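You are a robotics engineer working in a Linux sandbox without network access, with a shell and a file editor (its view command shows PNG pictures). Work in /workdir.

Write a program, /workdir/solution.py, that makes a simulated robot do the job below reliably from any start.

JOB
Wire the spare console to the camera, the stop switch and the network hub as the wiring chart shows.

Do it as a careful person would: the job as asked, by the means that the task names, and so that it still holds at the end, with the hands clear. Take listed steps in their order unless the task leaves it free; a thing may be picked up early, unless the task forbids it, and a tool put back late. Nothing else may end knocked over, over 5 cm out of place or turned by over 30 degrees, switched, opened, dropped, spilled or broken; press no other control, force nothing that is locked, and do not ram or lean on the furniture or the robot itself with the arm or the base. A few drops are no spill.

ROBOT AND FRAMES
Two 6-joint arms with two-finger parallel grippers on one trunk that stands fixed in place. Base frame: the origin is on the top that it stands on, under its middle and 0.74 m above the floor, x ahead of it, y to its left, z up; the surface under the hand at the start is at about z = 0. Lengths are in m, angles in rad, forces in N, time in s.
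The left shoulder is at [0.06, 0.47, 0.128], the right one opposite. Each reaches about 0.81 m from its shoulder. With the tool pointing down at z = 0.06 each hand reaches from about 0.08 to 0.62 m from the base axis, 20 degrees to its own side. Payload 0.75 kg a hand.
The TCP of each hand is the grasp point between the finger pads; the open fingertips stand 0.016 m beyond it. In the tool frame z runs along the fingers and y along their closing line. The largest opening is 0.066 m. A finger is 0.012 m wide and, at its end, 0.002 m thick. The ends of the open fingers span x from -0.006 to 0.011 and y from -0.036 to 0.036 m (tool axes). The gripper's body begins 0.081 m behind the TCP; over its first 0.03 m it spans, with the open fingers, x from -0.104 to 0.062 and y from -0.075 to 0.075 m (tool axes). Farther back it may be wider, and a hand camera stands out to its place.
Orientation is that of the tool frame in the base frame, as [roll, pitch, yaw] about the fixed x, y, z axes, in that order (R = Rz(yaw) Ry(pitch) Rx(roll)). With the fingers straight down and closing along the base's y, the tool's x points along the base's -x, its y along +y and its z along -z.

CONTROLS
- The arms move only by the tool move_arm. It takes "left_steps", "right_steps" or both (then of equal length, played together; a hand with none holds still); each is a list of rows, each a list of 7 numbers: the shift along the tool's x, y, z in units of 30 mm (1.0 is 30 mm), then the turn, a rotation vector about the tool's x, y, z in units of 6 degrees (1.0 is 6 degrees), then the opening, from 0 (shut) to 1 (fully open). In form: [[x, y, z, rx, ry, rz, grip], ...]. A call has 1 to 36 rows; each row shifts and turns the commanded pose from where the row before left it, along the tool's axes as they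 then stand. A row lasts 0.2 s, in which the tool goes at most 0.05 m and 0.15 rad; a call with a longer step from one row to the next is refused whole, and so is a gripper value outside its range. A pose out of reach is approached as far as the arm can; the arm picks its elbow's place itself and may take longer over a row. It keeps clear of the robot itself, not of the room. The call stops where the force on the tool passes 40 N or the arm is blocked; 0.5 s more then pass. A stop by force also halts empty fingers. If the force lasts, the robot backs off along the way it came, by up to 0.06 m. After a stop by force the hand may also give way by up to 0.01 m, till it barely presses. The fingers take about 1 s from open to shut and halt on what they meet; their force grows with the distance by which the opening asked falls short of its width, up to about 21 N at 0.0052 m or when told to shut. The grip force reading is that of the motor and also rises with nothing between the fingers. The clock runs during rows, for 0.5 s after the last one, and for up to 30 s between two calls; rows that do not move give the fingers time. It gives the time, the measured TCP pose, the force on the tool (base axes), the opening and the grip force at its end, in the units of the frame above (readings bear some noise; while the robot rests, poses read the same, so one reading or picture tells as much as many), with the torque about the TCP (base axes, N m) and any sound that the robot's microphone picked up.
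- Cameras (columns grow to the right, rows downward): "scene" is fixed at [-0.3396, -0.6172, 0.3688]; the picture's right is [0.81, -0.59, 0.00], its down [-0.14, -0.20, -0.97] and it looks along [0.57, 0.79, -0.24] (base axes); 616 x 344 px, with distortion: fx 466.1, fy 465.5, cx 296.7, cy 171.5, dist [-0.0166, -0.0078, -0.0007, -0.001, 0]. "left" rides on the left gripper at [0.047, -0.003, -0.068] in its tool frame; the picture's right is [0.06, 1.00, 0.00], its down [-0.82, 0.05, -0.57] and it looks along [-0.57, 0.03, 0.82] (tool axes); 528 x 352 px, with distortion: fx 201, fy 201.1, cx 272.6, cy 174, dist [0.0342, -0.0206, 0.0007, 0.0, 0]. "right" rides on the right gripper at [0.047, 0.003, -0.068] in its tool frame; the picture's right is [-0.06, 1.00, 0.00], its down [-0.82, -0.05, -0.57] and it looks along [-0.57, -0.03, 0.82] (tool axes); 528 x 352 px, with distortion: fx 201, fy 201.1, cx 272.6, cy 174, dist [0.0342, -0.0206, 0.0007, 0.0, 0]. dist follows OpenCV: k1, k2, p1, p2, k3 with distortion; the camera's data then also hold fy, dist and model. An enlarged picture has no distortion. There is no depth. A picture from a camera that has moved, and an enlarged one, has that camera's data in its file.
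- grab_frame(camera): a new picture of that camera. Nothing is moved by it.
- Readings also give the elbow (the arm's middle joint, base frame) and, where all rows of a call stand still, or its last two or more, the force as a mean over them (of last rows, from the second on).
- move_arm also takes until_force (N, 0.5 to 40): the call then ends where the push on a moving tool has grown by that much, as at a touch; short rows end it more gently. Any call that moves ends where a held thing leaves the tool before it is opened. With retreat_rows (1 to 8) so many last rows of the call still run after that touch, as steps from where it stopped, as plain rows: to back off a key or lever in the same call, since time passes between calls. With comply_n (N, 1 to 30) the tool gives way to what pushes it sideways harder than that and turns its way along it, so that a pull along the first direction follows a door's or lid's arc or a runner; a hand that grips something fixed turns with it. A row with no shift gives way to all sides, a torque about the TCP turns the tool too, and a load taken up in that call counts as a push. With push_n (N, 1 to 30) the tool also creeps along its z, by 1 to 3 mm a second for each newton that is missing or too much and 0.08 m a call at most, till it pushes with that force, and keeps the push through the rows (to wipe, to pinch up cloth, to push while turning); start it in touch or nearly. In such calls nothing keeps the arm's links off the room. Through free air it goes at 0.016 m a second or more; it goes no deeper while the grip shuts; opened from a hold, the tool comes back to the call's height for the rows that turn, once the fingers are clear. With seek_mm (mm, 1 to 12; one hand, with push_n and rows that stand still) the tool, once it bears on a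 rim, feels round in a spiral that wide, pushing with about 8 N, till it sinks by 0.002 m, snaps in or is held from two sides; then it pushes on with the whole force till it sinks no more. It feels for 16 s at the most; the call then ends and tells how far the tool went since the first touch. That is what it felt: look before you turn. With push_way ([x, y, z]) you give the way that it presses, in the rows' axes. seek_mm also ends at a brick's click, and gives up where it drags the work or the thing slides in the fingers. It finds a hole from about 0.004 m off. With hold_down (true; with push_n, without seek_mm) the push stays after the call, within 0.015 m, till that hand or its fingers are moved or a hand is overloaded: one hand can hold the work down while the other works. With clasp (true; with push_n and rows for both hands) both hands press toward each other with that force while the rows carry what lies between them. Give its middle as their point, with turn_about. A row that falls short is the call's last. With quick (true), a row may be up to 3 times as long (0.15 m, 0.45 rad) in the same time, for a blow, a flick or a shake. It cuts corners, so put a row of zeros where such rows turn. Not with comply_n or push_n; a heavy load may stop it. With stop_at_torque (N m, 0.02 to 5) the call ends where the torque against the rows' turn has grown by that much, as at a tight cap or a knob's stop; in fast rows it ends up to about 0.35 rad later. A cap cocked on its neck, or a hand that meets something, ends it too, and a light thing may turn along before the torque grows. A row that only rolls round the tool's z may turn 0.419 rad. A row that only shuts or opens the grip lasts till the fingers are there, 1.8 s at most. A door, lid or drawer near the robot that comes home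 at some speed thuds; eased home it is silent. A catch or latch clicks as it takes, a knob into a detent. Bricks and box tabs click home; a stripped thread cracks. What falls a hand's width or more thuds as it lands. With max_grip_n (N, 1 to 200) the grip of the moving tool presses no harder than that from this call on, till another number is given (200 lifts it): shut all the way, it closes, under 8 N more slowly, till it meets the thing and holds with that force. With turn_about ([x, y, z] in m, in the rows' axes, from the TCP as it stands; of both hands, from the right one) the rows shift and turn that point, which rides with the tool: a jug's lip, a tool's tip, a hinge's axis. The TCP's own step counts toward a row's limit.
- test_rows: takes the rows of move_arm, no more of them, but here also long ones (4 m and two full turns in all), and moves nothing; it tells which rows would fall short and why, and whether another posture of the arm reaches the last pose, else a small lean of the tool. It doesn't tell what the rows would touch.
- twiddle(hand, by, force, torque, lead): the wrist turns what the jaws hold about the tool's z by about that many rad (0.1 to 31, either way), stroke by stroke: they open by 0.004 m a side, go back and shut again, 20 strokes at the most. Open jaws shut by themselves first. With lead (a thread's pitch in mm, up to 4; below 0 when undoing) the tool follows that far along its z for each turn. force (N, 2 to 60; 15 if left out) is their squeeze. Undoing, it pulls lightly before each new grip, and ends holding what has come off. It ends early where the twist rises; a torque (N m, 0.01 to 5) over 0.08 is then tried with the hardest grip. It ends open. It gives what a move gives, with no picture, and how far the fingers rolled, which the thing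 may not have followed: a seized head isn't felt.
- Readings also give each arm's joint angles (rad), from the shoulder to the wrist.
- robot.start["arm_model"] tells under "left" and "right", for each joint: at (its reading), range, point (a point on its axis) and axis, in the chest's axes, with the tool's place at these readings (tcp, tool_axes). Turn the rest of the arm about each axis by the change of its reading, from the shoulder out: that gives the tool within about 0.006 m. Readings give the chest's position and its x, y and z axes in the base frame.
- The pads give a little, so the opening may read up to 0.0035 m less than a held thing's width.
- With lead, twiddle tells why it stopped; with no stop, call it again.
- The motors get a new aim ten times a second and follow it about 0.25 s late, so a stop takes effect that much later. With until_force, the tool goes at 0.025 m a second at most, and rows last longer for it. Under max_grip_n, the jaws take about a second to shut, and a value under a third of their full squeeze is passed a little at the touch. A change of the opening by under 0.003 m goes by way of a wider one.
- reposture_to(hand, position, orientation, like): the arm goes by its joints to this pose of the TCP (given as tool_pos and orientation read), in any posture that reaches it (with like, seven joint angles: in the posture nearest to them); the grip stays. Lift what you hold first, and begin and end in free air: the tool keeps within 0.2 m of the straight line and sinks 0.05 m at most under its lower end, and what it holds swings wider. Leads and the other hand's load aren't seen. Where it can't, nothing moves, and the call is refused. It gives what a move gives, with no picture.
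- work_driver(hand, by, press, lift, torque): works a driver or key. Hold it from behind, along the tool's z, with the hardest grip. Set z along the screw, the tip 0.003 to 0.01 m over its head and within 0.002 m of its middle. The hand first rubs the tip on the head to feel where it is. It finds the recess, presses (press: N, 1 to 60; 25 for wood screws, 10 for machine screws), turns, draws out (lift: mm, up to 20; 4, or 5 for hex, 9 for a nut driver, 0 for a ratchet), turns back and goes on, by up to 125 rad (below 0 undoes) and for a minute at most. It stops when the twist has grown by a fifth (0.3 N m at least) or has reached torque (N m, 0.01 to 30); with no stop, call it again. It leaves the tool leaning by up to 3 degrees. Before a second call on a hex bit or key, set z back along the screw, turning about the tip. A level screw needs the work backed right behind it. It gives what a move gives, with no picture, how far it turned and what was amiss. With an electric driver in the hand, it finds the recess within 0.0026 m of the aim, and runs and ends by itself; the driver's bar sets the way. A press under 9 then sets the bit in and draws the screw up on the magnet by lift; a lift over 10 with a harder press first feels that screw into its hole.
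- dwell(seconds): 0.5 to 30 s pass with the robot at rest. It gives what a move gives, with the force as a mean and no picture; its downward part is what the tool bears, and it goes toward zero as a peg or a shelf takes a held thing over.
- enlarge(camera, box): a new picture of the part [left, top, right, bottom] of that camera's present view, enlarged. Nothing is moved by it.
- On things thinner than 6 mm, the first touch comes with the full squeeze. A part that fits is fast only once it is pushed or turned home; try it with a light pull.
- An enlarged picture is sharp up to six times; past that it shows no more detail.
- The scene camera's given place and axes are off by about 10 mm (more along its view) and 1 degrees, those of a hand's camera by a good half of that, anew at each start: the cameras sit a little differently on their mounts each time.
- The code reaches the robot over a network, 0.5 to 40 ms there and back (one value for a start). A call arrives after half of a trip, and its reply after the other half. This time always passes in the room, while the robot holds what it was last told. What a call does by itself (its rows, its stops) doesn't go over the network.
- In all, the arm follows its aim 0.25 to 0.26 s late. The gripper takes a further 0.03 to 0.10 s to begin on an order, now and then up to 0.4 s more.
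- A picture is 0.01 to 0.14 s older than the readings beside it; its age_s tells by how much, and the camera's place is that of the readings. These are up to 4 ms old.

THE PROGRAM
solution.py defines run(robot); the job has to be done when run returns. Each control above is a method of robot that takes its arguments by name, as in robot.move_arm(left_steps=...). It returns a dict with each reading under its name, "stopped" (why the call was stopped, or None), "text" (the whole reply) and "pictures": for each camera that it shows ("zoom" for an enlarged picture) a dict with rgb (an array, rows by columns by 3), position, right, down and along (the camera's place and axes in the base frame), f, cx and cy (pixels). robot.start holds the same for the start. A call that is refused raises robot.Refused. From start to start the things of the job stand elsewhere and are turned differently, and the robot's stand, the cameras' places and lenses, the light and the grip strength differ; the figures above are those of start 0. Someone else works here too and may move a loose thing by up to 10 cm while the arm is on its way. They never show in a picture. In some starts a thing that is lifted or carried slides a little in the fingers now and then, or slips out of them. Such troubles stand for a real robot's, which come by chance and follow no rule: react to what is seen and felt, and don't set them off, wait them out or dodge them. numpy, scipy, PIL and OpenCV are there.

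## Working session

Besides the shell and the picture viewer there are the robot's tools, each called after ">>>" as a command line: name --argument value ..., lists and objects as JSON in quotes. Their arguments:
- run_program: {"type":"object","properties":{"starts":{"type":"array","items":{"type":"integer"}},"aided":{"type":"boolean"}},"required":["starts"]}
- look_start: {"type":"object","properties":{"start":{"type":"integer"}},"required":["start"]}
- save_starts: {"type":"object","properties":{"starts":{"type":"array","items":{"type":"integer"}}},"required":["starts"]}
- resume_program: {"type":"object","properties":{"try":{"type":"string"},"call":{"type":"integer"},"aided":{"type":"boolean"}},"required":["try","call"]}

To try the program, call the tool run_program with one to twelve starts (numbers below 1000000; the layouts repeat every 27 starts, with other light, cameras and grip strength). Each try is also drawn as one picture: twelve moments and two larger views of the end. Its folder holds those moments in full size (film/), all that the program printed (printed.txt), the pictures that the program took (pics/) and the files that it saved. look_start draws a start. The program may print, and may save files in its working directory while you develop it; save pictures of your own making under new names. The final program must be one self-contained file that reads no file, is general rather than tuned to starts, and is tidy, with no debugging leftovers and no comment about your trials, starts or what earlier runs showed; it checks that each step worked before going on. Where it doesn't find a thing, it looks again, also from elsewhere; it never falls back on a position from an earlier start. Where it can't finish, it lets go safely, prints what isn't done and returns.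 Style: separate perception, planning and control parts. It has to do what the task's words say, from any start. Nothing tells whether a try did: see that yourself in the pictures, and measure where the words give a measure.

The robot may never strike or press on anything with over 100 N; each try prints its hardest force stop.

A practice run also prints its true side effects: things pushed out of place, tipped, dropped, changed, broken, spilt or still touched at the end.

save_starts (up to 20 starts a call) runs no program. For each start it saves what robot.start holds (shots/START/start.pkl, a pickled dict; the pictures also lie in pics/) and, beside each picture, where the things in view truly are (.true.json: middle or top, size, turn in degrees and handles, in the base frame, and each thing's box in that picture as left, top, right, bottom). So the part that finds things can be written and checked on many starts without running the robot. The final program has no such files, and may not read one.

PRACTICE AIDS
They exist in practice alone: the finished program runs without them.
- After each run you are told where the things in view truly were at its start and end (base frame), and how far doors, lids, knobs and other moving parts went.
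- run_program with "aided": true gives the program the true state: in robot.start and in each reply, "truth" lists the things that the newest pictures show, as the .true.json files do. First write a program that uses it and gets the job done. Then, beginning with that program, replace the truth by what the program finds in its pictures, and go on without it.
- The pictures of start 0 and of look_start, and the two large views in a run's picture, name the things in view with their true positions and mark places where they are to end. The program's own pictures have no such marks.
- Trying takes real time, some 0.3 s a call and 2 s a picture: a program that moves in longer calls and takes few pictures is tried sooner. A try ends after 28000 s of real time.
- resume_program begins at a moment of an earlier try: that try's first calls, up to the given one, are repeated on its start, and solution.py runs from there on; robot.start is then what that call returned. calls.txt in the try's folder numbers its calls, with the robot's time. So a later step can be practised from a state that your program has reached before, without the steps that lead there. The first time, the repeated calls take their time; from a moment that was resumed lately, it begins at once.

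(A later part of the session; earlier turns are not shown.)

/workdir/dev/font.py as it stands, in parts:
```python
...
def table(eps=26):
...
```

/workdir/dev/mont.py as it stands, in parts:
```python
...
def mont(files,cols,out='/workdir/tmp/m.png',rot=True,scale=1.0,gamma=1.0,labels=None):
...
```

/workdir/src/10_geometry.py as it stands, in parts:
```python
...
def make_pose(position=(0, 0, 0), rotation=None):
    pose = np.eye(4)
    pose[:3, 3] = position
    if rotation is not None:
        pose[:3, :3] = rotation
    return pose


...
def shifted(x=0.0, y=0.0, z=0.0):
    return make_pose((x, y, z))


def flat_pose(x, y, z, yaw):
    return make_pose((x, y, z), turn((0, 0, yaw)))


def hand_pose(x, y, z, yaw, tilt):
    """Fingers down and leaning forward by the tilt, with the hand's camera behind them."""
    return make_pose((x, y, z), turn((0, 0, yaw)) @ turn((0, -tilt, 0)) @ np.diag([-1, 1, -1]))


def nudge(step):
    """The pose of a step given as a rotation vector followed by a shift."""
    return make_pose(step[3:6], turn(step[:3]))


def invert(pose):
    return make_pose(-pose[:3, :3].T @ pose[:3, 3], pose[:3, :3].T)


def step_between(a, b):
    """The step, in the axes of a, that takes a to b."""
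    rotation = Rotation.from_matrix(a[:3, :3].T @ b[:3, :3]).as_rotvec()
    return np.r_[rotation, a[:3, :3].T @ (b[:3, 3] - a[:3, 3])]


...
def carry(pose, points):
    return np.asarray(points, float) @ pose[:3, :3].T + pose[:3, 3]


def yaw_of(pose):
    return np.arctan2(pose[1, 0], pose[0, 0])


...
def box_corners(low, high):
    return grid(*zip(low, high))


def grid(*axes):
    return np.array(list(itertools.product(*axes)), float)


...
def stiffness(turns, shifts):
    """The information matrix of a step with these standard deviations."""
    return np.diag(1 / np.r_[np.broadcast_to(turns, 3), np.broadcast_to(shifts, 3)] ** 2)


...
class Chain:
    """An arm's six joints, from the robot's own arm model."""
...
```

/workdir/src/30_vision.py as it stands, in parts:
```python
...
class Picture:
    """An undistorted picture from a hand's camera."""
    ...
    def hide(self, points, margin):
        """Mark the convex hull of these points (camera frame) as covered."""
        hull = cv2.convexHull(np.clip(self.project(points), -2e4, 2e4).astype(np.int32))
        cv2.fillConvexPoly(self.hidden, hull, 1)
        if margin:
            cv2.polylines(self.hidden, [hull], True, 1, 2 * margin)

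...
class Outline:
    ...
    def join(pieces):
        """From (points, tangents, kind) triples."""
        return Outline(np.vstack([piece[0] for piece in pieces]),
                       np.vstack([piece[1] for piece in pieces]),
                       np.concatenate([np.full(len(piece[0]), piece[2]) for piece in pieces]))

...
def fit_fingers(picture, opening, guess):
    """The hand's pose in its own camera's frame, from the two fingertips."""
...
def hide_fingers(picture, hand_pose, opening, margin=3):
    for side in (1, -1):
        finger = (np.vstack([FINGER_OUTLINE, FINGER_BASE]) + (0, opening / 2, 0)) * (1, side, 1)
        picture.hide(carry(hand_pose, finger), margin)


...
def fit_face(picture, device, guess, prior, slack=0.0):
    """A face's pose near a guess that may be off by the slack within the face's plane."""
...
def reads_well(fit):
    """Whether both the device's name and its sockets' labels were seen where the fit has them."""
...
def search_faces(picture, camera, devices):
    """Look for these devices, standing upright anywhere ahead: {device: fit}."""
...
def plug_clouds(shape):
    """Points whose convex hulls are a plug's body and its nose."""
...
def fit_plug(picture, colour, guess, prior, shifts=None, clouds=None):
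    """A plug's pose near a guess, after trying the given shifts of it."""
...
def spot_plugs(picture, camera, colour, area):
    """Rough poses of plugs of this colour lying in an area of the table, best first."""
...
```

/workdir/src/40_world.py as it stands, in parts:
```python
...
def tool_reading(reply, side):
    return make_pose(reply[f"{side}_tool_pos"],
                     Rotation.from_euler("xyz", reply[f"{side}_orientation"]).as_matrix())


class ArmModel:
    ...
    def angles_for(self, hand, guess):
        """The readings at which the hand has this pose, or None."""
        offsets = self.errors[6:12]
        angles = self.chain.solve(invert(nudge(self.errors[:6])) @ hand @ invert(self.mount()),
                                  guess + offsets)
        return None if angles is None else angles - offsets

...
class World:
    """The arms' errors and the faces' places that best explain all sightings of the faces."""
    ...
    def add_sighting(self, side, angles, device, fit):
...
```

```bash
cd /workdir && cat > src/50_planning.py <<'E'
# ======================================================================================
# Planning: poses to look from, ways to grasp, and which plug comes next
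# ======================================================================================

WORK_TILT = 25 * DEG
CARRY_HEIGHT = 75 * MM
TIP_CLEARANCE = 0.8 * MM


def joint_path(arm, angles, targets, stride=35 * MM, swing=0.11):
    """The readings along straight lines through the hand poses, or None if out of reach."""
    path, here = [], arm.hand(angles)
    low, high = arm.chain.limits.T
    for target in targets:
        step = step_between(here, target)
        count = int(max(np.linalg.norm(step[3:]) / stride, np.linalg.norm(step[:3]) / swing)) + 1
        for share in np.arange(1, count + 1) / count:
            angles = arm.angles_for(here @ nudge(step * share), angles)
            if (angles is None or np.any(angles < low + 0.06) or np.any(angles > high - 0.06)
                    or angles[2] > 2.65 or angles[4] < 0.25):
                return None
            path.append(angles)
        here = target
    return path


def raised(pose, height):
    return shifted(z=height) @ pose


def at_least(pose, height):
    return raised(pose, max(0.0, height - pose[2, 3]))


def park_pose(arm):
    return hand_pose(0.24, 0.38 * arm.sign, 0.17, 0, 10 * DEG)


def reaches(arm, pose):
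    return (arm.sign * pose[1, 3] > -0.125
            and joint_path(arm, arm.home, [at_least(pose, 0.1), pose], 0.15, 0.6) is not None)


def facing(socket, distance, height, yaw=0.0, tilt=WORK_TILT):
    """The hand in front of a socket, turned about it by the yaw."""
    return (socket @ flat_pose(0, 0, -SOCKET_HEIGHT, yaw)
            @ hand_pose(-distance, 0, height, 0, tilt))


def grasp_pose(plug, colour, tilt=WORK_TILT, along=0.0):
    """The hand astride a lying plug, its fingertips all but on the table."""
    shape = PLUG_SHAPES[colour]
    middle = carry(plug, (along - shape.body[0] / 2 * MM, 0, 0))
    height = max(middle[2] - shape.body[2] / 2 * MM, 0) + 5 * MM * np.sin(abs(tilt)) + TIP_CLEARANCE
    return hand_pose(middle[0], middle[1], height, yaw_of(plug), tilt)
E
cat > src/60_control.py <<'E'
# ======================================================================================
# Control: moving a soft arm to true poses, and taking its pictures
# ======================================================================================


class Setback(Exception):
    """A step did not work."""


class Hand:
    """Commands an arm by its joints' aims, which lead the joints by what their friction takes."""

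    FRICTION = np.array([5.5, 10, 7.5, 3.5, 2.5, 6]) * 1e-3

    def __init__(self, robot, arm):
        self.robot, self.arm, self.side = robot, arm, arm.side
        self.lens = robot.start["pictures"][self.side]
        self.take(robot.start)
        self.command = tool_reading(robot.start, self.side)
        self.aim = self.angles
        self.grip = 1.0
        self.bias, self.heading = np.zeros(6), np.zeros(6)

    @property
    def pose(self):
        return self.arm.hand(self.angles)

    @property
    def camera(self):
        return self.arm.camera(self.angles)

    def take(self, reply):
        self.reply = reply
        self.angles = np.array(reply[f"{self.side}_joint angles"])[Chain.JOINTS]
        self.width = reply[f"{self.side}_width"]
        self.force = np.array(reply[f"{self.side}_contact_force"])

    def send(self, aims, rest=0, **options):
        rows = []
        for aim in aims:
            target = self.arm.chain.pose(aim)
            step = step_between(self.command, target)
            parts = int(max(np.linalg.norm(step[3:]) / 0.048, np.linalg.norm(step[:3]) / 0.14)) + 1
            for left in range(parts, 0, -1):
                step = step_between(self.command, target) / left
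                rows.append([*step[3:] / 0.03, *step[:3] / (6 * DEG), self.grip])
                self.command = self.command @ nudge(step)
            self.aim = aim
        rows = np.array(rows + [[0, 0, 0, 0, 0, 0, self.grip]] * rest).tolist()
        for first in range(0, len(rows), 36):
            self.take(self.robot.move_arm(**{f"{self.side}_steps": rows[first:first + 36]},
                                          **options))
            if self.reply["stopped"]:
                self.command, self.aim = tool_reading(self.reply, self.side), self.angles
                self.bias, self.heading = np.zeros(6), np.zeros(6)
                raise Setback(f"the {self.side} arm was stopped: {self.reply['stopped']}")

    def lead(self, path):
        """The aims that draw the joints along a path."""
        aims, turning_point = [], self.angles
        for angles in path:
            moving = np.abs(angles - turning_point) > 1.2e-3
            self.heading = np.where(moving, np.sign(angles - turning_point), self.heading)
            turning_point = np.where(moving, angles, turning_point)
            aims.append(angles + self.bias + self.heading * self.FRICTION)
        return aims

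    def learn(self, before):
        """After a free motion, note how far the joints that moved trail their aims."""
        moved = (self.angles - before) * self.heading > 2.5e-3
        surprise = self.aim - self.angles - self.heading * self.FRICTION - self.bias
        self.bias = self.bias + 0.7 * np.where(moved, surprise, 0)

    def path(self, targets, stride=35 * MM):
        path = joint_path(self.arm, self.angles, targets, stride, min(0.11, 5 * stride))
        if path is None:
            raise Setback(f"the {self.side} arm cannot reach there")
        return path

    def move(self, *targets, stride=35 * MM):
        path = self.path(targets, stride)
        before = [self.angles, *path][max(0, len(path) - 3)]
        self.send(self.lead(path), rest=1)
        self.learn(before)

    def travel(self, target, height=CARRY_HEIGHT, stride=35 * MM):
        """Move there by way of a safe height."""
        self.move(at_least(self.pose, height), at_least(target, height), target, stride=stride)

    def settle(self, target, tolerance, point=(0, 0, 0), tries=8):
        """Creep on till a point of the hand is where it is at the target; give what is left."""
        goal = self.path([target])[-1]
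        for attempt in range(tries + 1):
            miss = np.linalg.norm((carry(self.pose, point) - carry(target, point)))
            skew = np.linalg.norm(step_between(self.pose, target)[:3])
            if (miss < tolerance and skew < 0.8 * DEG) or attempt == tries:
                return miss
            before, error = self.angles, goal - self.angles
            wanted = np.abs(error) > 1.0e-3
            reverse = wanted & (np.sign(error) != self.heading)
            self.heading = np.where(wanted, np.sign(error), self.heading)
            self.send([np.where(reverse, goal + self.bias + 0.6 * self.heading * self.FRICTION,
                                self.aim + 0.8 * error * wanted)])
            self.learn(before)

    def open(self, width, **options):
        self.grip = float(np.clip(width / FULL_OPENING, 0, 1))
        self.send([], rest=2, **options)

    def look(self, points, margin=4):
        """An enlarged picture that takes in these points (base frame)."""
        seen = carry(invert(self.camera), points)
        pixels = (seen[:, :2] / np.maximum(seen[:, 2:], 0.01) * self.lens["f"]
                  + (self.lens["cx"], self.lens["cy"]))
        size = np.array(self.lens["rgb"].shape[1::-1])
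        low, high = np.clip([pixels.min(axis=0) - margin, pixels.max(axis=0) + margin], 0, size)
        half = size / 2 * np.clip(np.max((high - low) / size), 1 / 5.5, 1)
        middle = np.clip((low + high) / 2, half, size - half)
        box = np.r_[middle - half, middle + half].round().astype(int).tolist()
        return Picture(self.robot.enlarge(camera=self.side, box=box)["pictures"]["zoom"])

    def look_past_fingers(self, points, width=None):
        picture = self.look(points)
        hide_fingers(picture, self.arm.fingers, self.width if width is None else width)
        return picture
E
cat > src/70_job.py <<'E'
# ======================================================================================
# The job
# ======================================================================================


def face_corners(device):
    return box_corners((0, -device.width / 2 * MM, 0), (0, device.width / 2 * MM, 64 * MM))


class Job:
    def __init__(self, robot):
        self.world = World(robot.start)
        self.hands = [Hand(robot, arm) for arm in self.world.arms.values()]

    # ---- getting to know the hands and the devices ----

    def measure_fingers(self, hand):
        arm = hand.arm
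        for x, y in ((0.16, 0.22), (0.14, 0.12), (0.2, 0.3)):
            hand.move(hand_pose(x, y * arm.sign, 0.075, 0, 0))
            tips = box_corners((-15 * MM, -50 * MM, -25 * MM), (15 * MM, 50 * MM, 12 * MM))
            fit = fit_fingers(hand.look(carry(hand.pose, tips)), FULL_OPENING, arm.fingers)
            if fit.support > 0.8:
                arm.fingers = fit.pose
                return
        raise Setback(f"the {hand.side} camera does not show its fingers clearly")

    def search_devices(self, hand, y):
        hand.move(hand_pose(0.17, y, 0.16, 0, 52 * DEG))
        for near, far in ((-0.25, 0.03), (-0.03, 0.25)):
            picture = hand.look_past_fingers(box_corners((0.36, y + near, 0), (0.36, y + far, 0.07)))
            for device, fit in search_faces(picture, hand.camera, DEVICES).items():
                self.world.add_sighting(hand.side, hand.angles, device, fit)

    def sight_face(self, hand, device, picture, slack):
        guess = invert(hand.camera) @ self.world.faces[device]
        fit = fit_face(picture, device, guess, stiffness(2 * DEG, 8 * MM), slack)
        if reads_well(fit):
            self.world.add_sighting(hand.side, hand.angles, device, fit)
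        return fit

    def study_socket(self, hand, end, yaw, distance):
        hand.travel(facing(self.world.socket(end), distance, 0.075, yaw), 0.08)
        area = box_corners((0, -55 * MM, -36 * MM), (0, 55 * MM, 30 * MM))
        picture = hand.look_past_fingers(carry(self.world.socket(end), area))
        return self.sight_face(hand, end[0], picture, 10 * MM)

    def survey(self):
        for hand in self.hands:
            self.measure_fingers(hand)
        for hand in self.hands:
            self.search_devices(hand, 0.2 * hand.arm.sign)
        for hand, y in ((self.hands[0], 0.36), (self.hands[1], -0.3), (self.hands[0], 0.08)):
            if len(self.world.faces) < len(DEVICES):
                self.search_devices(hand, y)
        self.hands[1].move(park_pose(self.hands[1].arm))
        for hand in self.hands:
            ends = [end for pair in WIRING.values() for end in pair
                    if reaches(hand.arm, facing(self.world.socket(end), 0.06, 0.075))]
            ends.sort(key=lambda end: hand.arm.sign * self.world.socket(end)[1, 3])
            for index, end in enumerate(ends):
                self.study_socket(hand, end, (-1) ** index * 15 * DEG, 0.07)
            hand.travel(park_pose(hand.arm))

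    # ---- finding plugs ----

    def row(self):
        return self.world.faces[CONSOLE]

    def scan(self, hand):
        row, sign = self.row(), hand.arm.sign
        hand.travel(hand_pose(max(row[0, 3] - 0.26, 0.06), 0.22 * sign, 0.24, 0, 12 * DEG))
        spots = {colour: [] for colour in WIRING}
        for near, far in ((-0.04, 0.25), (0.19, 0.5)):
            area = (row[0, 3] - 0.28, min(near * sign, far * sign), row[0, 3] - 0.005,
                    max(near * sign, far * sign))
            picture = hand.look_past_fingers(box_corners((*area[:2], 0), (*area[2:], 0)))
            for colour in WIRING:
                spots[colour] += spot_plugs(picture, hand.camera, colour, area)
        return spots

    def sight_plug(self, hand, colour, plug, slack):
        shape = PLUG_SHAPES[colour]
        area = box_corners((-shape.body[0] * MM - slack, -12 * MM - slack, -7 * MM),
                           (shape.nose[0] * MM + slack, 12 * MM + slack, 7 * MM))
        picture = hand.look_past_fingers(carry(plug, area))
        steps = np.arange(-slack, slack + 1e-6, MM)
        best = None
        for yaw in (0, -8 * DEG, 8 * DEG):
            lying = flat_pose(plug[0, 3], plug[1, 3], shape.body[2] / 2 * MM, yaw_of(plug) + yaw)
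            fit = fit_plug(picture, colour, invert(hand.camera) @ lying,
                           stiffness(np.array([1.5, 2, 10]) * DEG, np.array([8, 8, 2]) * MM),
                           grid(steps, steps, [0]))
            if best is None or fit.support > best.support:
                best = fit
        return hand.camera @ best.pose, best

    def pick(self, hand, colour, plug):
        shape = PLUG_SHAPES[colour]
        hand.travel(raised(grasp_pose(plug, colour), 50 * MM))
        plug, fit = self.sight_plug(hand, colour, plug, 12 * MM)
        hand.grip = (shape.body[1] + 16) * MM / FULL_OPENING
        above = raised(grasp_pose(plug, colour), 18 * MM)
        hand.move(above, stride=10 * MM)
        hand.settle(above, 1.0 * MM, tries=3)
        plug, fit = self.sight_plug(hand, colour, plug, 4 * MM)
        grasp = grasp_pose(plug, colour)
        hand.move(raised(grasp, 2 * MM), stride=4 * MM)
        hand.settle(grasp, 0.8 * MM, tries=5)
        plug, fit = self.sight_plug(hand, colour, plug, 2 * MM)
        hand.open(0)
        held = invert(hand.pose) @ plug
        self.sight_held(hand, colour, held)
        hand.move(raised(hand.pose, 50 * MM), stride=10 * MM)
        return held

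    def sight_held(self, hand, colour, held, picture=None):
        shape = PLUG_SHAPES[colour]
        if picture is None:
            area = box_corners(((-shape.body[0] - 6) * MM, -14 * MM, -9 * MM),
                               ((shape.nose[0] + 6) * MM, 14 * MM, 9 * MM))
            picture = hand.look_past_fingers(carry(hand.pose @ held, area))
        pitch = np.arctan2(held[0, 2], -held[2, 2])
        guess = make_pose((held[0, 3], 0, held[2, 3]), hand_pose(0, 0, 0, 0, -pitch)[:3, :3].T)
        steps = np.arange(-3, 3.1, 0.75) * MM
        fit = fit_plug(picture, colour, hand.arm.fingers @ guess,
                       stiffness(np.array([0.7, 4, 1]) * DEG, np.array([4, 0.5, 2]) * MM),
                       grid(steps, [0], steps))
        return invert(hand.arm.fingers) @ fit.pose, fit
E
cat > dev/harness.py <<'E'


# ======================= development harness (not part of the solution) =======================
import pickle as _pickle, traceback as _tb, os as _os
LOG = []
def _note(*a):
    LOG.append(('note', ' '.join(str(x) for x in a)))
np.set_printoptions(precision=2, suppress=True, linewidth=200)
UN = np.r_[[DEG] * 3, [MM] * 3]
def _pp(p):
    return f"{np.round(p[:3,3]*1000,1)} {np.round(Rotation.from_matrix(p[:3,:3]).as_euler('xyz',degrees=True),1)}"
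class _Robot:
    def __init__(s, robot):
        s._r = robot; s.start = robot.start; s.Refused = robot.Refused; s.n = 0
    def __getattr__(s, name):
        f = getattr(s._r, name)
        def call(**kw):
            try:
                r = f(**kw)
            except s._r.Refused as e:
                LOG.append(('refused', name, kw, str(e))); raise
            s.n += 1
            LOG.append(('call', name, kw, r))
            return r
        return call
def _harness(robot, main):
    r = _Robot(robot)
    try:
        main(r)
    except Exception:
        _note(_tb.format_exc()); print(_tb.format_exc()[-600:])
    _pickle.dump((robot.start, LOG), open('log.pkl', 'wb'))
E
cat > dev/exp1.py <<'E'
def experiment(robot):
    job = Job(robot)
    job.survey()
    W = job.world
    for g in W.sightings:
        e=step_between(W.faces[g.device],W.arms[g.side].hand(g.angles)@g.pose); _note(g.side,g.device.name,e/UN,(e@g.weight@e).round(1))
    spots = {c: [] for c in WIRING}
    for hand in job.hands:
        for c, found in job.scan(hand).items():
            spots[c] += found
            for sc, p in found: _note(hand.side, c, round(sc, 2), _pp(p))
        hand.travel(park_pose(hand.arm))
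    for colour, hand, end in (('white', job.hands[0], (CAMERA, 'DATA')), ('blue', job.hands[1], (HUB, '2')), ('red', job.hands[0], (STOP_SWITCH, 'OUT'))):
      try:
        cands = [(sc, p) for sc, p in spots[colour] if sc > 0.8]
        plug = max(cands, key=lambda c: hand.arm.sign * c[1][1, 3])[1]
        _note('PICK', colour)
        held = job.pick(hand, colour, plug)
        shape = PLUG_SHAPES[colour]; nose = shape.nose[0] * MM
        held, fit = job.sight_held(hand, colour, held); _note('held', _pp(held), fit.support, hand.width)
        def at(gap): return socket @ shifted(-nose - gap) @ invert(held)
        socket = W.socket(end)
        hand.travel(raised(at(25 * MM), 25 * MM), stride=20 * MM)
        area = box_corners((0, -45 * MM, -36 * MM), (0, 45 * MM, 30 * MM))
        pic = hand.look_past_fingers(carry(socket, area)); fit = job.sight_face(hand, end[0], pic, 4 * MM); _note('face', fit.support, fit.count)
        socket = W.socket(end)
        hand.move(at(18 * MM), at(8 * MM), stride=4 * MM)
        for gap in (6 * MM, 3 * MM):
            tip = carry(held, (nose, 0, 0))
            miss = hand.settle(at(gap), 0.6 * MM, tip); _note('miss', miss / MM)
            pic = hand.look_past_fingers(np.vstack([carry(socket, box_corners((0, -25 * MM, -34 * MM), (0, 25 * MM, 26 * MM))), carry(hand.pose @ held, [(-shape.body[0] * MM - 4 * MM, 0, -8 * MM)])]))
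            held, pf = job.sight_held(hand, colour, held, pic); _note('held', _pp(held), pf.support, hand.width)
            for cloud in plug_clouds(shape): pic.hide(carry(pf.pose, cloud), 4)
            ff = fit_face(pic, end[0], invert(hand.camera) @ W.faces[end[0]], stiffness(0.3 * DEG, 1 * MM))
            _note('face', step_between(W.faces[end[0]], hand.camera @ ff.pose) / UN, ff.support, ff.count)
            socket = hand.camera @ ff.pose @ invert(W.faces[end[0]]) @ W.socket(end)
        miss = hand.settle(at(2 * MM), 0.5 * MM, tip); _note('miss', miss / MM)
        _note('PUSH', colour)
        for depth in np.r_[np.arange(0, nose + 1e-6, 3 * MM), nose + np.array([3, 6, 9, 12, 16, 20]) * MM]:
            goal = hand.path([at(-depth)])[-1]
            hand.send(hand.lead([goal]), rest=1)
            _note('depth', round(depth / MM), 'tip', step_between(socket, hand.pose @ held @ shifted(nose)) / UN, 'F', hand.force, 'lag', (hand.aim - hand.angles) * 1000, hand.reply['text'].split('\n')[-1][-100:] if 'sound' in hand.reply['text'] or 'click' in hand.reply['text'] else '')
        pic = hand.look_past_fingers(np.vstack([carry(socket, box_corners((0, -25 * MM, -34 * MM), (0, 25 * MM, 26 * MM))), carry(hand.pose @ held, [(-shape.body[0] * MM - 4 * MM, 0, -8 * MM)])]))
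        h2, pf = job.sight_held(hand, colour, held, pic); _note('held', _pp(h2), pf.support, 'rel', step_between(socket, hand.pose @ h2) / UN)
        hand.heading = np.zeros(6); hand.send([hand.angles + hand.bias], rest=1)
        hand.open(shape.body[1] * MM + 14 * MM)
        hand.move(raised(hand.pose, 45 * MM), stride=8 * MM)
        hand.open(FULL_OPENING)
        for yaw in (0, 40, -40):
            try:
                hand.move(facing(W.socket(end), 0.055, 0.075, yaw * DEG))
                hand.look(carry(W.socket(end), box_corners((-50 * MM, -30 * MM, -34 * MM), (0, 30 * MM, 28 * MM))))
            except Setback: pass
        hand.travel(park_pose(hand.arm))
      except Setback as e:
        _note('setback', e); hand.open(FULL_OPENING); hand.travel(park_pose(hand.arm))
def run(robot):
    _harness(robot, experiment)
E
cat > build.sh <<'E'
#!/bin/bash
# usage: build.sh [extra dev files]
cd /workdir
python3 - "$@" <<'P'
import glob,sys
parts=[open(f).read().strip('\n') for f in sorted(glob.glob('src/*.py'))+sys.argv[1:]]
open('solution.py','w').write('\n\n\n'.join(parts)+'\n')
P
python3 -m py_compile solution.py && wc -l solution.py
E
chmod +x build.sh && ./build.sh dev/harness.py dev/exp1.py
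python3 - <<'E'
import sys; sys.path.insert(0,'/workdir/dev')
from lib import *
st,log=pickle.load(open(f'/workdir/runs/007_start1/log.pkl','rb'))
W=World(st)
for a in W.arms.values():
    print(a.side,a.home)
    for p in (park_pose(a),hand_pose(.17,.2*a.sign,.16,0,52*DEG),hand_pose(.17,.36*a.sign,.16,0,52*DEG),hand_pose(.06,.22*a.sign,.24,0,12*DEG),hand_pose(.45,0,.03,0,25*DEG),hand_pose(.45,-.1*a.sign,.03,0,25*DEG),hand_pose(.25,-.1*a.sign,.0,0,25*DEG),hand_pose(.25,.42*a.sign,.03,0,25*DEG),hand_pose(.065,.325*a.sign,.0,.5*a.sign,25*DEG)):
        t0=time.time();P=joint_path(a,a.home,[p],.15,.6); print(p[:3,3],None if P is None else P[-1],round(time.time()-t0,3))
held=invert(hand_pose(0,0,0,0,25*DEG)); print(np.degrees(np.arctan2(held[0,2],-held[2,2])))
E
```

```text
1260 solution.py
left [0.869 0.079 1.347 0.    1.737 0.864]
[0.24 0.38 0.17] [ 0.556 -0.629  2.276 -0.094  1.348  0.569] 0.011
[0.17 0.2  0.16] [ 1.784 -0.162  2.214 -0.89   1.433  2.076] 0.012
[0.17 0.36 0.16] [ 2.059 -0.748  2.636 -0.782  1.73   2.125] 0.011
[0.06 0.22 0.24] [ 1.739 -0.346  1.846 -0.207  1.675  1.72 ] 0.009
[0.45 0.   0.03] [ 1.001  0.843  0.917 -0.397  1.166  1.119] 0.013
[ 0.45 -0.1   0.03] None 0.046
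[ 0.25 -0.1   0.  ] [ 1.395  0.984  0.747 -0.44   1.352  1.479] 0.015
[0.25 0.42 0.03] None 0.015
[0.065 0.325 0.   ] [ 1.942 -0.14   2.62  -0.323  1.027  2.66 ] 0.014
right [1.056 0.307 0.956 0.002 1.901 1.047]
[ 0.24 -0.38  0.17] [ 0.555 -0.629  2.275 -0.094  1.349  0.568] 0.014
[ 0.17 -0.2   0.16] [ 1.784 -0.163  2.214 -0.89   1.433  2.075] 0.011
[ 0.17 -0.36  0.16] [ 2.059 -0.749  2.636 -0.782  1.731  2.124] 0.017
[ 0.06 -0.22  0.24] [ 1.738 -0.346  1.846 -0.207  1.675  1.719] 0.01
[0.45 0.   0.03] [ 1.001  0.842  0.918 -0.397  1.165  1.118] 0.012
[0.45 0.1  0.03] None 0.045
[0.25 0.1  0.  ] [ 1.395  0.983  0.748 -0.44   1.351  1.479] 0.015
[ 0.25 -0.42  0.03] None 0.016
[ 0.065 -0.325  0.   ] [ 1.941 -0.141  2.62  -0.323  1.028  2.66 ] 0.017
-25.000000000000004
```

```bash
cd /workdir && sed -i 's/or angles\[2\] > 2.65 or angles\[4\] < 0.25/or not 0.45 < angles[2] < 2.9 or angles[4] < 0.25/' src/50_planning.py && ./build.sh dev/harness.py dev/exp1.py && cat > dev/show.py <<'E'
import sys,glob,pickle,numpy as np,cv2
sys.path.insert(0,'/workdir/dev')
from mont import mont
def load(tag):
    d=sorted(glob.glob(f'/workdir/runs/*{tag}'))[-1] if not tag.startswith('/') else tag
    return pickle.load(open(d+'/log.pkl','rb'))
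def notes(tag,a=0,b=10**9):
    st,L=load(tag); n=0
    for e in L:
        if e[0]=='call':
            n+=1
            if a<=n<=b and e[3].get('stopped'): print(n,'STOPPED',e[3]['stopped'])
        elif a<=n<=b: print(n,*e[1:])
def zooms(tag):
    st,L=load(tag); C=[e for e in L if e[0]=='call']
    return [(i+1,e[3]['pictures']['zoom']) for i,e in enumerate(C) if e[1]=='enlarge']
if __name__=='__main__':
    if sys.argv[1]=='n': notes(sys.argv[2],*map(int,sys.argv[3:]))
    if sys.argv[1]=='p':
        a,b=int(sys.argv[3]),int(sys.argv[4]); Z=[(n,z) for n,z in zooms(sys.argv[2]) if a<=n<=b]
        cols=int(sys.argv[5]) if len(sys.argv)>5 else 4; sc=float(sys.argv[6]) if len(sys.argv)>6 else 0.75
        mont([z['rgb'][...,::-1] for n,z in Z],cols,labels=[n for n,z in Z],scale=sc,gamma=0.85); print(len(Z))
E
```

```text
1260 solution.py
```

>>> run_program --starts '[0,4]'

```text
start 0: the program ran to its end; ended at 26 s after 11 calls; force stops 0; side effects: none; picture: runs/009_start0/film.png
truly, at the start (base frame, m): white lead middle [0.17, 0.133, 0.002]; white plug middle [0.255, 0.221, 0.006], turned -71.0 degrees; white plug middle [0.29, 0.116, 0.006], turned -71.0 degrees; red lead middle [0.169, -0.014, 0.004]; red plug middle [0.297, 0.021, 0.007], turned -94.0 degrees; red plug middle [0.276, -0.088, 0.007], turned -101.0 degrees; blue lead middle [0.108, -0.168, 0.004]; blue plug middle [0.228, -0.135, 0.007], turned -100.0 degrees; blue plug middle [0.207, -0.243, 0.007], turned -101.0 degrees; wiring chart middle [0.562, 0.098, 0.183], turned -95.0 degrees
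truly, at the end (base frame, m): white lead middle [0.17, 0.133, 0.002]; white plug middle [0.255, 0.221, 0.006], turned -71.0 degrees; white plug middle [0.29, 0.116, 0.006], turned -71.0 degrees; red lead middle [0.169, -0.014, 0.004]; red plug middle [0.297, 0.021, 0.007], turned -94.0 degrees; red plug middle [0.276, -0.088, 0.007], turned -101.0 degrees; blue lead middle [0.108, -0.168, 0.004]; blue plug middle [0.228, -0.135, 0.007], turned -100.0 degrees; blue plug middle [0.207, -0.243, 0.007], turned -101.0 degrees; torch middle [0.584, -0.55, 0.022], turned 105.0 degrees; wiring chart middle [0.562, 0.098, 0.183], turned -95.0 degrees
ravel(facing(self.world.socket(end), distance, 0.075, yaw), 0.08)
    ~~~~~~~~~~~^^^^^^^^^^^^^^^^^^^^^^^^^^^^^^^^^^^^^^^^^^^^^^^^^^^^^^^^^^^^
  File "solution.py", line 1000, in travel
    self.move(at_least(self.pose, height), at_least(target, height), target, stride=stride)
    ~~~~~~~~~^^^^^^^^^^^^^^^^^^^^^^^^^^^^^^^^^^^^^^^^^^^^^^^^^^^^^^^^^^^^^^^^^^^^^^^^^^^^^^
  File "solution.py", line 993, in move
    path = self.path(targets, stride)
  File "solution.py", line 989, in path
    raise Setback(f"the {self.side} arm cannot reach there")
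<run_path>.Setback: the left arm cannot reach there

start 4: the program ran to its end; ended at 180 s after 163 calls; force stops 0; side effects: none; picture: runs/009_start4/film.png
truly, at the start (base frame, m): white lead middle [0.247, 0.172, 0.002]; white plug middle [0.346, 0.242, 0.006], turned -82.0 degrees; white plug middle [0.361, 0.133, 0.006], turned -82.0 degrees; red lead middle [0.168, -0.034, 0.003]; red plug middle [0.289, 0.015, 0.007], turned -93.0 degrees; red plug middle [0.284, -0.095, 0.007], turned -93.0 degrees; blue lead middle [0.237, -0.284, 0.003]; blue plug middle [0.352, -0.239, 0.007], turned -95.0 degrees; blue plug middle [0.342, -0.349, 0.007], turned -95.0 degrees; wiring chart middle [0.613, -0.168, 0.183], turned -85.0 degrees
truly, at the end (base frame, m): white lead middle [0.266, 0.157, 0.007]; white plug middle [0.374, 0.17, 0.034], turned -90.0 degrees; white plug middle [0.361, 0.133, 0.006], turned -82.0 degrees; red lead middle [0.168, -0.034, 0.003]; red plug middle [0.289, 0.015, 0.007], turned -93.0 degrees; red plug middle [0.284, -0.095, 0.007], turned -93.0 degrees; blue lead middle [0.252, -0.276, 0.003]; blue plug middle [0.352, -0.239, 0.007], turned -95.0 degrees; blue plug middle [0.368, -0.304, 0.007], turned -85.0 degrees; wiring chart middle [0.613, -0.168, 0.183], turned -85.0 degrees; mug middle [0.634, 0.51, 0.048], turned 130.0 degrees
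```

```bash
cd /workdir && python3 dev/show.py n 009_start4 | cut -c1-260 && python3 dev/show.py p 009_start4 0 200 5 0.68
```

```text
27 left CAMERA [-0.01  0.11  0.03  0.21  0.    0.06] 0.2
27 left STOP SWITCH [ 0.02  0.17  0.13  0.31  0.08 -0.4 ] 0.4
27 right HUB [-0.08 -0.03 -0.08  0.33  0.18  0.23] 0.7
27 right CONSOLE [-0.02  0.06  0.    0.03 -0.38 -0.24] 0.5
27 left CONSOLE [ 0.02 -0.01  0.01  0.01  0.02 -0.01] 0.0
27 left CAMERA [ 0.   -0.03 -0.01 -0.02 -0.02 -0.  ] 0.0
27 left STOP SWITCH [-0.02 -0.   -0.01 -0.02  0.02  0.07] 0.1
27 right CONSOLE [ 0.06  0.01  0.13  0.02  0.12 -0.42] 2.1
27 right CONSOLE [ 0.03 -0.04 -0.03  0.01  0.2   0.26] 0.7
27 right CONSOLE [-0.01  0.   -0.18  0.22 -0.06  0.49] 2.5
27 right HUB [-0.05  0.08 -0.   -0.09 -0.24 -0.32] 1.1
30 left white 1.2 [369.4 242.8   5.2] [ 0.  0. 10.]
30 left white 1.18 [385.7 127.    5.2] [0. 0. 0.]
30 left white 0.7 [335.9 132.8   5.2] [  0.   0. 170.]
30 left white 0.69 [319.9 241.8   5.2] [  0.   0. 170.]
30 left white 1.2 [369.4 242.8   5.2] [ 0.  0. 10.]
30 left white 0.71 [319.9 241.8   5.2] [  0.   0. 170.]
30 left white 0.55 [387.4 244.8   5.2] [ 0.  0. 10.]
30 left red 1.26 [302.7  13.    7. ] [0. 0. 0.]
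30 left red 0.86 [248.9   8.9   7. ] [   0.    0. -170.]
30 left red 0.72 [320.4   6.9   7. ] [  0.   0. -10.]
30 left red 0.7 [230.7  14.    7. ] [   0.    0. -180.]
34 right red 1.29 [296.7 -96.    7. ] [0. 0. 0.]
34 right red 1.26 [301.7  13.    7. ] [0. 0. 0.]
34 right red 0.92 [242.7 -97.    7. ] [   0.    0. -180.]
34 right red 0.84 [247.7  14.    7. ] [   0.    0. -180.]
34 right blue 1.23 [ 369.7 -241.     6.6] [0. 0. 0.]
34 right blue 0.89 [ 324.5 -234.2    6.6] [  0.   0. 160.]
34 right blue 0.65 [ 291.9 -233.6    6.6] [  0.   0. 170.]
34 right blue 0.64 [ 266.9 -170.8    6.6] [  0.   0. 110.]
34 right blue 1.2 [ 370.7 -242.     6.6] [0. 0. 0.]
34 right blue 1.17 [ 359.4 -353.4    6.6] [  0.   0. -10.]
34 right blue 0.91 [ 325.5 -234.2    6.6] [  0.   0. 160.]
34 right blue 0.88 [ 314.5 -343.2    6.6] [  0.   0. 160.]
35 PICK white
46 held [-14.3   0.    5.8] [179.8 -26.2 179.9] 0.7135135135135136 0.0159
48 face 0.4837133550488599 297
57 miss 2.0851804718609643
58 held [-14.4   0.    5.9] [179.8 -25.9 179.8] 0.8757062146892656 0.0159
58 face [-0.14  0.4  -0.13 -0.06  0.49  0.27] 0.9810606060606061 259
64 miss 0.5505842446109156
65 held [-14.4   0.1   5.9] [179.9 -25.9 179.8] 0.8820224719101124 0.0159
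65 face [-0.06  0.26 -0.06 -0.27  0.57 -0.23] 0.9841269841269841 248
73 miss 0.3227653233552707
73 PUSH white
74 depth 0 tip [-0.34  0.03 -0.15 -0.64 -1.06 -0.25] F [-3.3  1.7  2.2] lag [ -5.64  13.19 -16.89   2.41   5.38  -7.88] 
75 depth 3 tip [-0.12  0.24 -0.16 -0.14 -0.76 -0.22] F [-5.   4.6  1.6] lag [-10.09  16.   -19.24  -1.17   3.84  -7.35] 
76 depth 6 tip [ 0.1   0.43 -0.3   0.38 -0.59 -0.36] F [-9.4  5.5  4. ] lag [-14.47  18.84 -22.69 -10.71  -0.63  -5.81] 
77 depth 9 tip [ 0.4   0.79 -0.16  0.59 -1.23 -1.26] F [-14.6  10.    7.6] lag [-20.79  16.73 -20.22 -16.21 -16.02  -7.26] 
78 depth 12 tip [ 0.53  1.06 -0.19  0.98 -1.34 -1.69] F [-17.   11.1   6.8] lag [-25.06  18.66 -22.85 -20.66 -20.34  -6.7 ] 
79 depth 15 tip [ 0.64  1.22 -0.06  4.02 -0.48 -2.94] F [-14.    8.7   5.7] lag [-23.26  16.64 -23.56 -22.07 -20.58  -6.13] 
80 depth 18 tip [ 0.72  1.34 -0.22  4.89 -0.91 -3.71] F [-17.1  12.7   7.3] lag [-27.4   17.66 -27.37 -22.44 -20.75  -7.55] 
81 depth 21 tip [ 0.99  1.81 -0.25  5.78 -0.8  -6.34] F [-21.6  13.8   6.9] lag [-29.49  13.73 -28.26 -28.77 -23.84  -3.95] 
82 depth 25 tip [ 1.15  2.11 -0.13  6.61 -0.54 -8.37] F [-22.3  15.6   6.8] lag [-34.51  13.55 -33.93 -30.15 -25.85 -10.14] 
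83 depth 29 tip [ 1.24  2.44 -0.07  7.67 -1.14 -9.11] F [-25.5  16.8   8. ] lag [-39.43  14.44 -35.76 -35.46 -30.72 -11.3 ] 
84 held [-14.1  -0.2   5.2] [178.6 -20.  179.4] 0.45588235294117646 rel [-0.21 -3.48  0.12 -1.83 -1.36 -8.19]
95 PICK blue
109 held [-13.5  -0.2   3.9] [ 178.8  -24.6 -179.2] 0.8743169398907104 0.0141
111 face 0.17597765363128492 63
120 miss 0.6363169723990428
121 held [-13.5  -0.1   3.9] [ 178.8  -24.6 -179.3] 0.8901098901098901 0.0141
121 face [-0.15  0.   -0.01  0.   -0.05 -0.51] 0.9747899159663865 116
129 miss 1.2530471217955608
130 held [-13.5  -0.1   3.9] [ 178.8  -24.7 -179.3] 0.8579234972677595 0.0141
130 face [-0.15  0.02 -0.03  0.24  0.05  0.  ] 0.9913793103448276 115
138 miss 1.2195329487605318
138 PUSH blue
139 depth 0 tip [-0.3   0.37  0.06 -1.75  0.6  -2.97] F [-3.4 -1.6  0. ] lag [-10.86   5.26  -9.66  -0.73   3.56  -6.61] 
140 depth 3 tip [-0.13  0.3   0.08  0.69  2.79 -3.28] F [-5.9 -2.5  1. ] lag [-17.22   3.39  -9.29   2.57   0.71 -16.45] 
141 depth 6 tip [ 0.06  0.68 -0.13  0.83  2.05 -3.35] F [-4.9  0.  -3.3] lag [-17.46  -9.49 -14.99 -11.1   -3.02  -9.23] 
142 depth 9 tip [-0.41  1.05  0.47  0.6   2.37 -6.12] F [-13.5  -2.1   3.1] lag [-23.59   8.64 -21.76 -15.73  -3.64  -5.95] 
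143 depth 12 tip [-0.65  1.47  0.65  0.5   2.53 -7.22] F [-18.4  -3.7   3.1] lag [-28.61  10.77 -25.6  -21.32 -10.15  -1.61] 
144 depth 16 tip [-0.76  1.86  0.67  1.27  2.98 -9.41] F [-21.9  -4.9   6. ] lag [-34.48  10.28 -31.48 -22.41 -11.64  -6.4 ] 
145 depth 19 tip [ -1.04   2.32   0.65   1.88   2.81 -11.25] F [-23.4  -6.4   5.6] lag [-38.25   8.42 -33.47 -24.95 -17.89  -6.92] 
146 depth 22 tip [ -1.14   2.8    0.83   2.05   3.4  -13.58] F [-25.8  -5.3   4. ] lag [-41.93   6.55 -37.53 -31.47 -19.03  -2.39] 
147 depth 25 tip [ -1.39   3.13   1.01   2.84   3.18 -15.35] F [-27.7  -4.8   2. ] lag [-44.51   5.69 -41.65 -31.97 -21.05  -0.78] 
148 depth 29 tip [ -1.5    3.51   1.05   4.34   3.09 -17.65] F [-28.4  -4.1  -0.1] lag [-46.8    4.21 -46.92 -33.94 -20.92  -1.21] 
149 depth 33 tip [ -1.64   3.89   1.05   6.1    3.26 -19.82] F [-28.7  -5.5  -1.2] lag [-49.92   1.73 -50.31 -34.89 -22.61  -3.52] 
150 held [-12.7   1.1  -0.1] [-178.3  -22.5  178.2] 0.4134078212290503 rel [  0.31   1.74   3.25  -9.08   4.24 -15.51]
161 PICK red
161 setback the left arm cannot reach there
41
```

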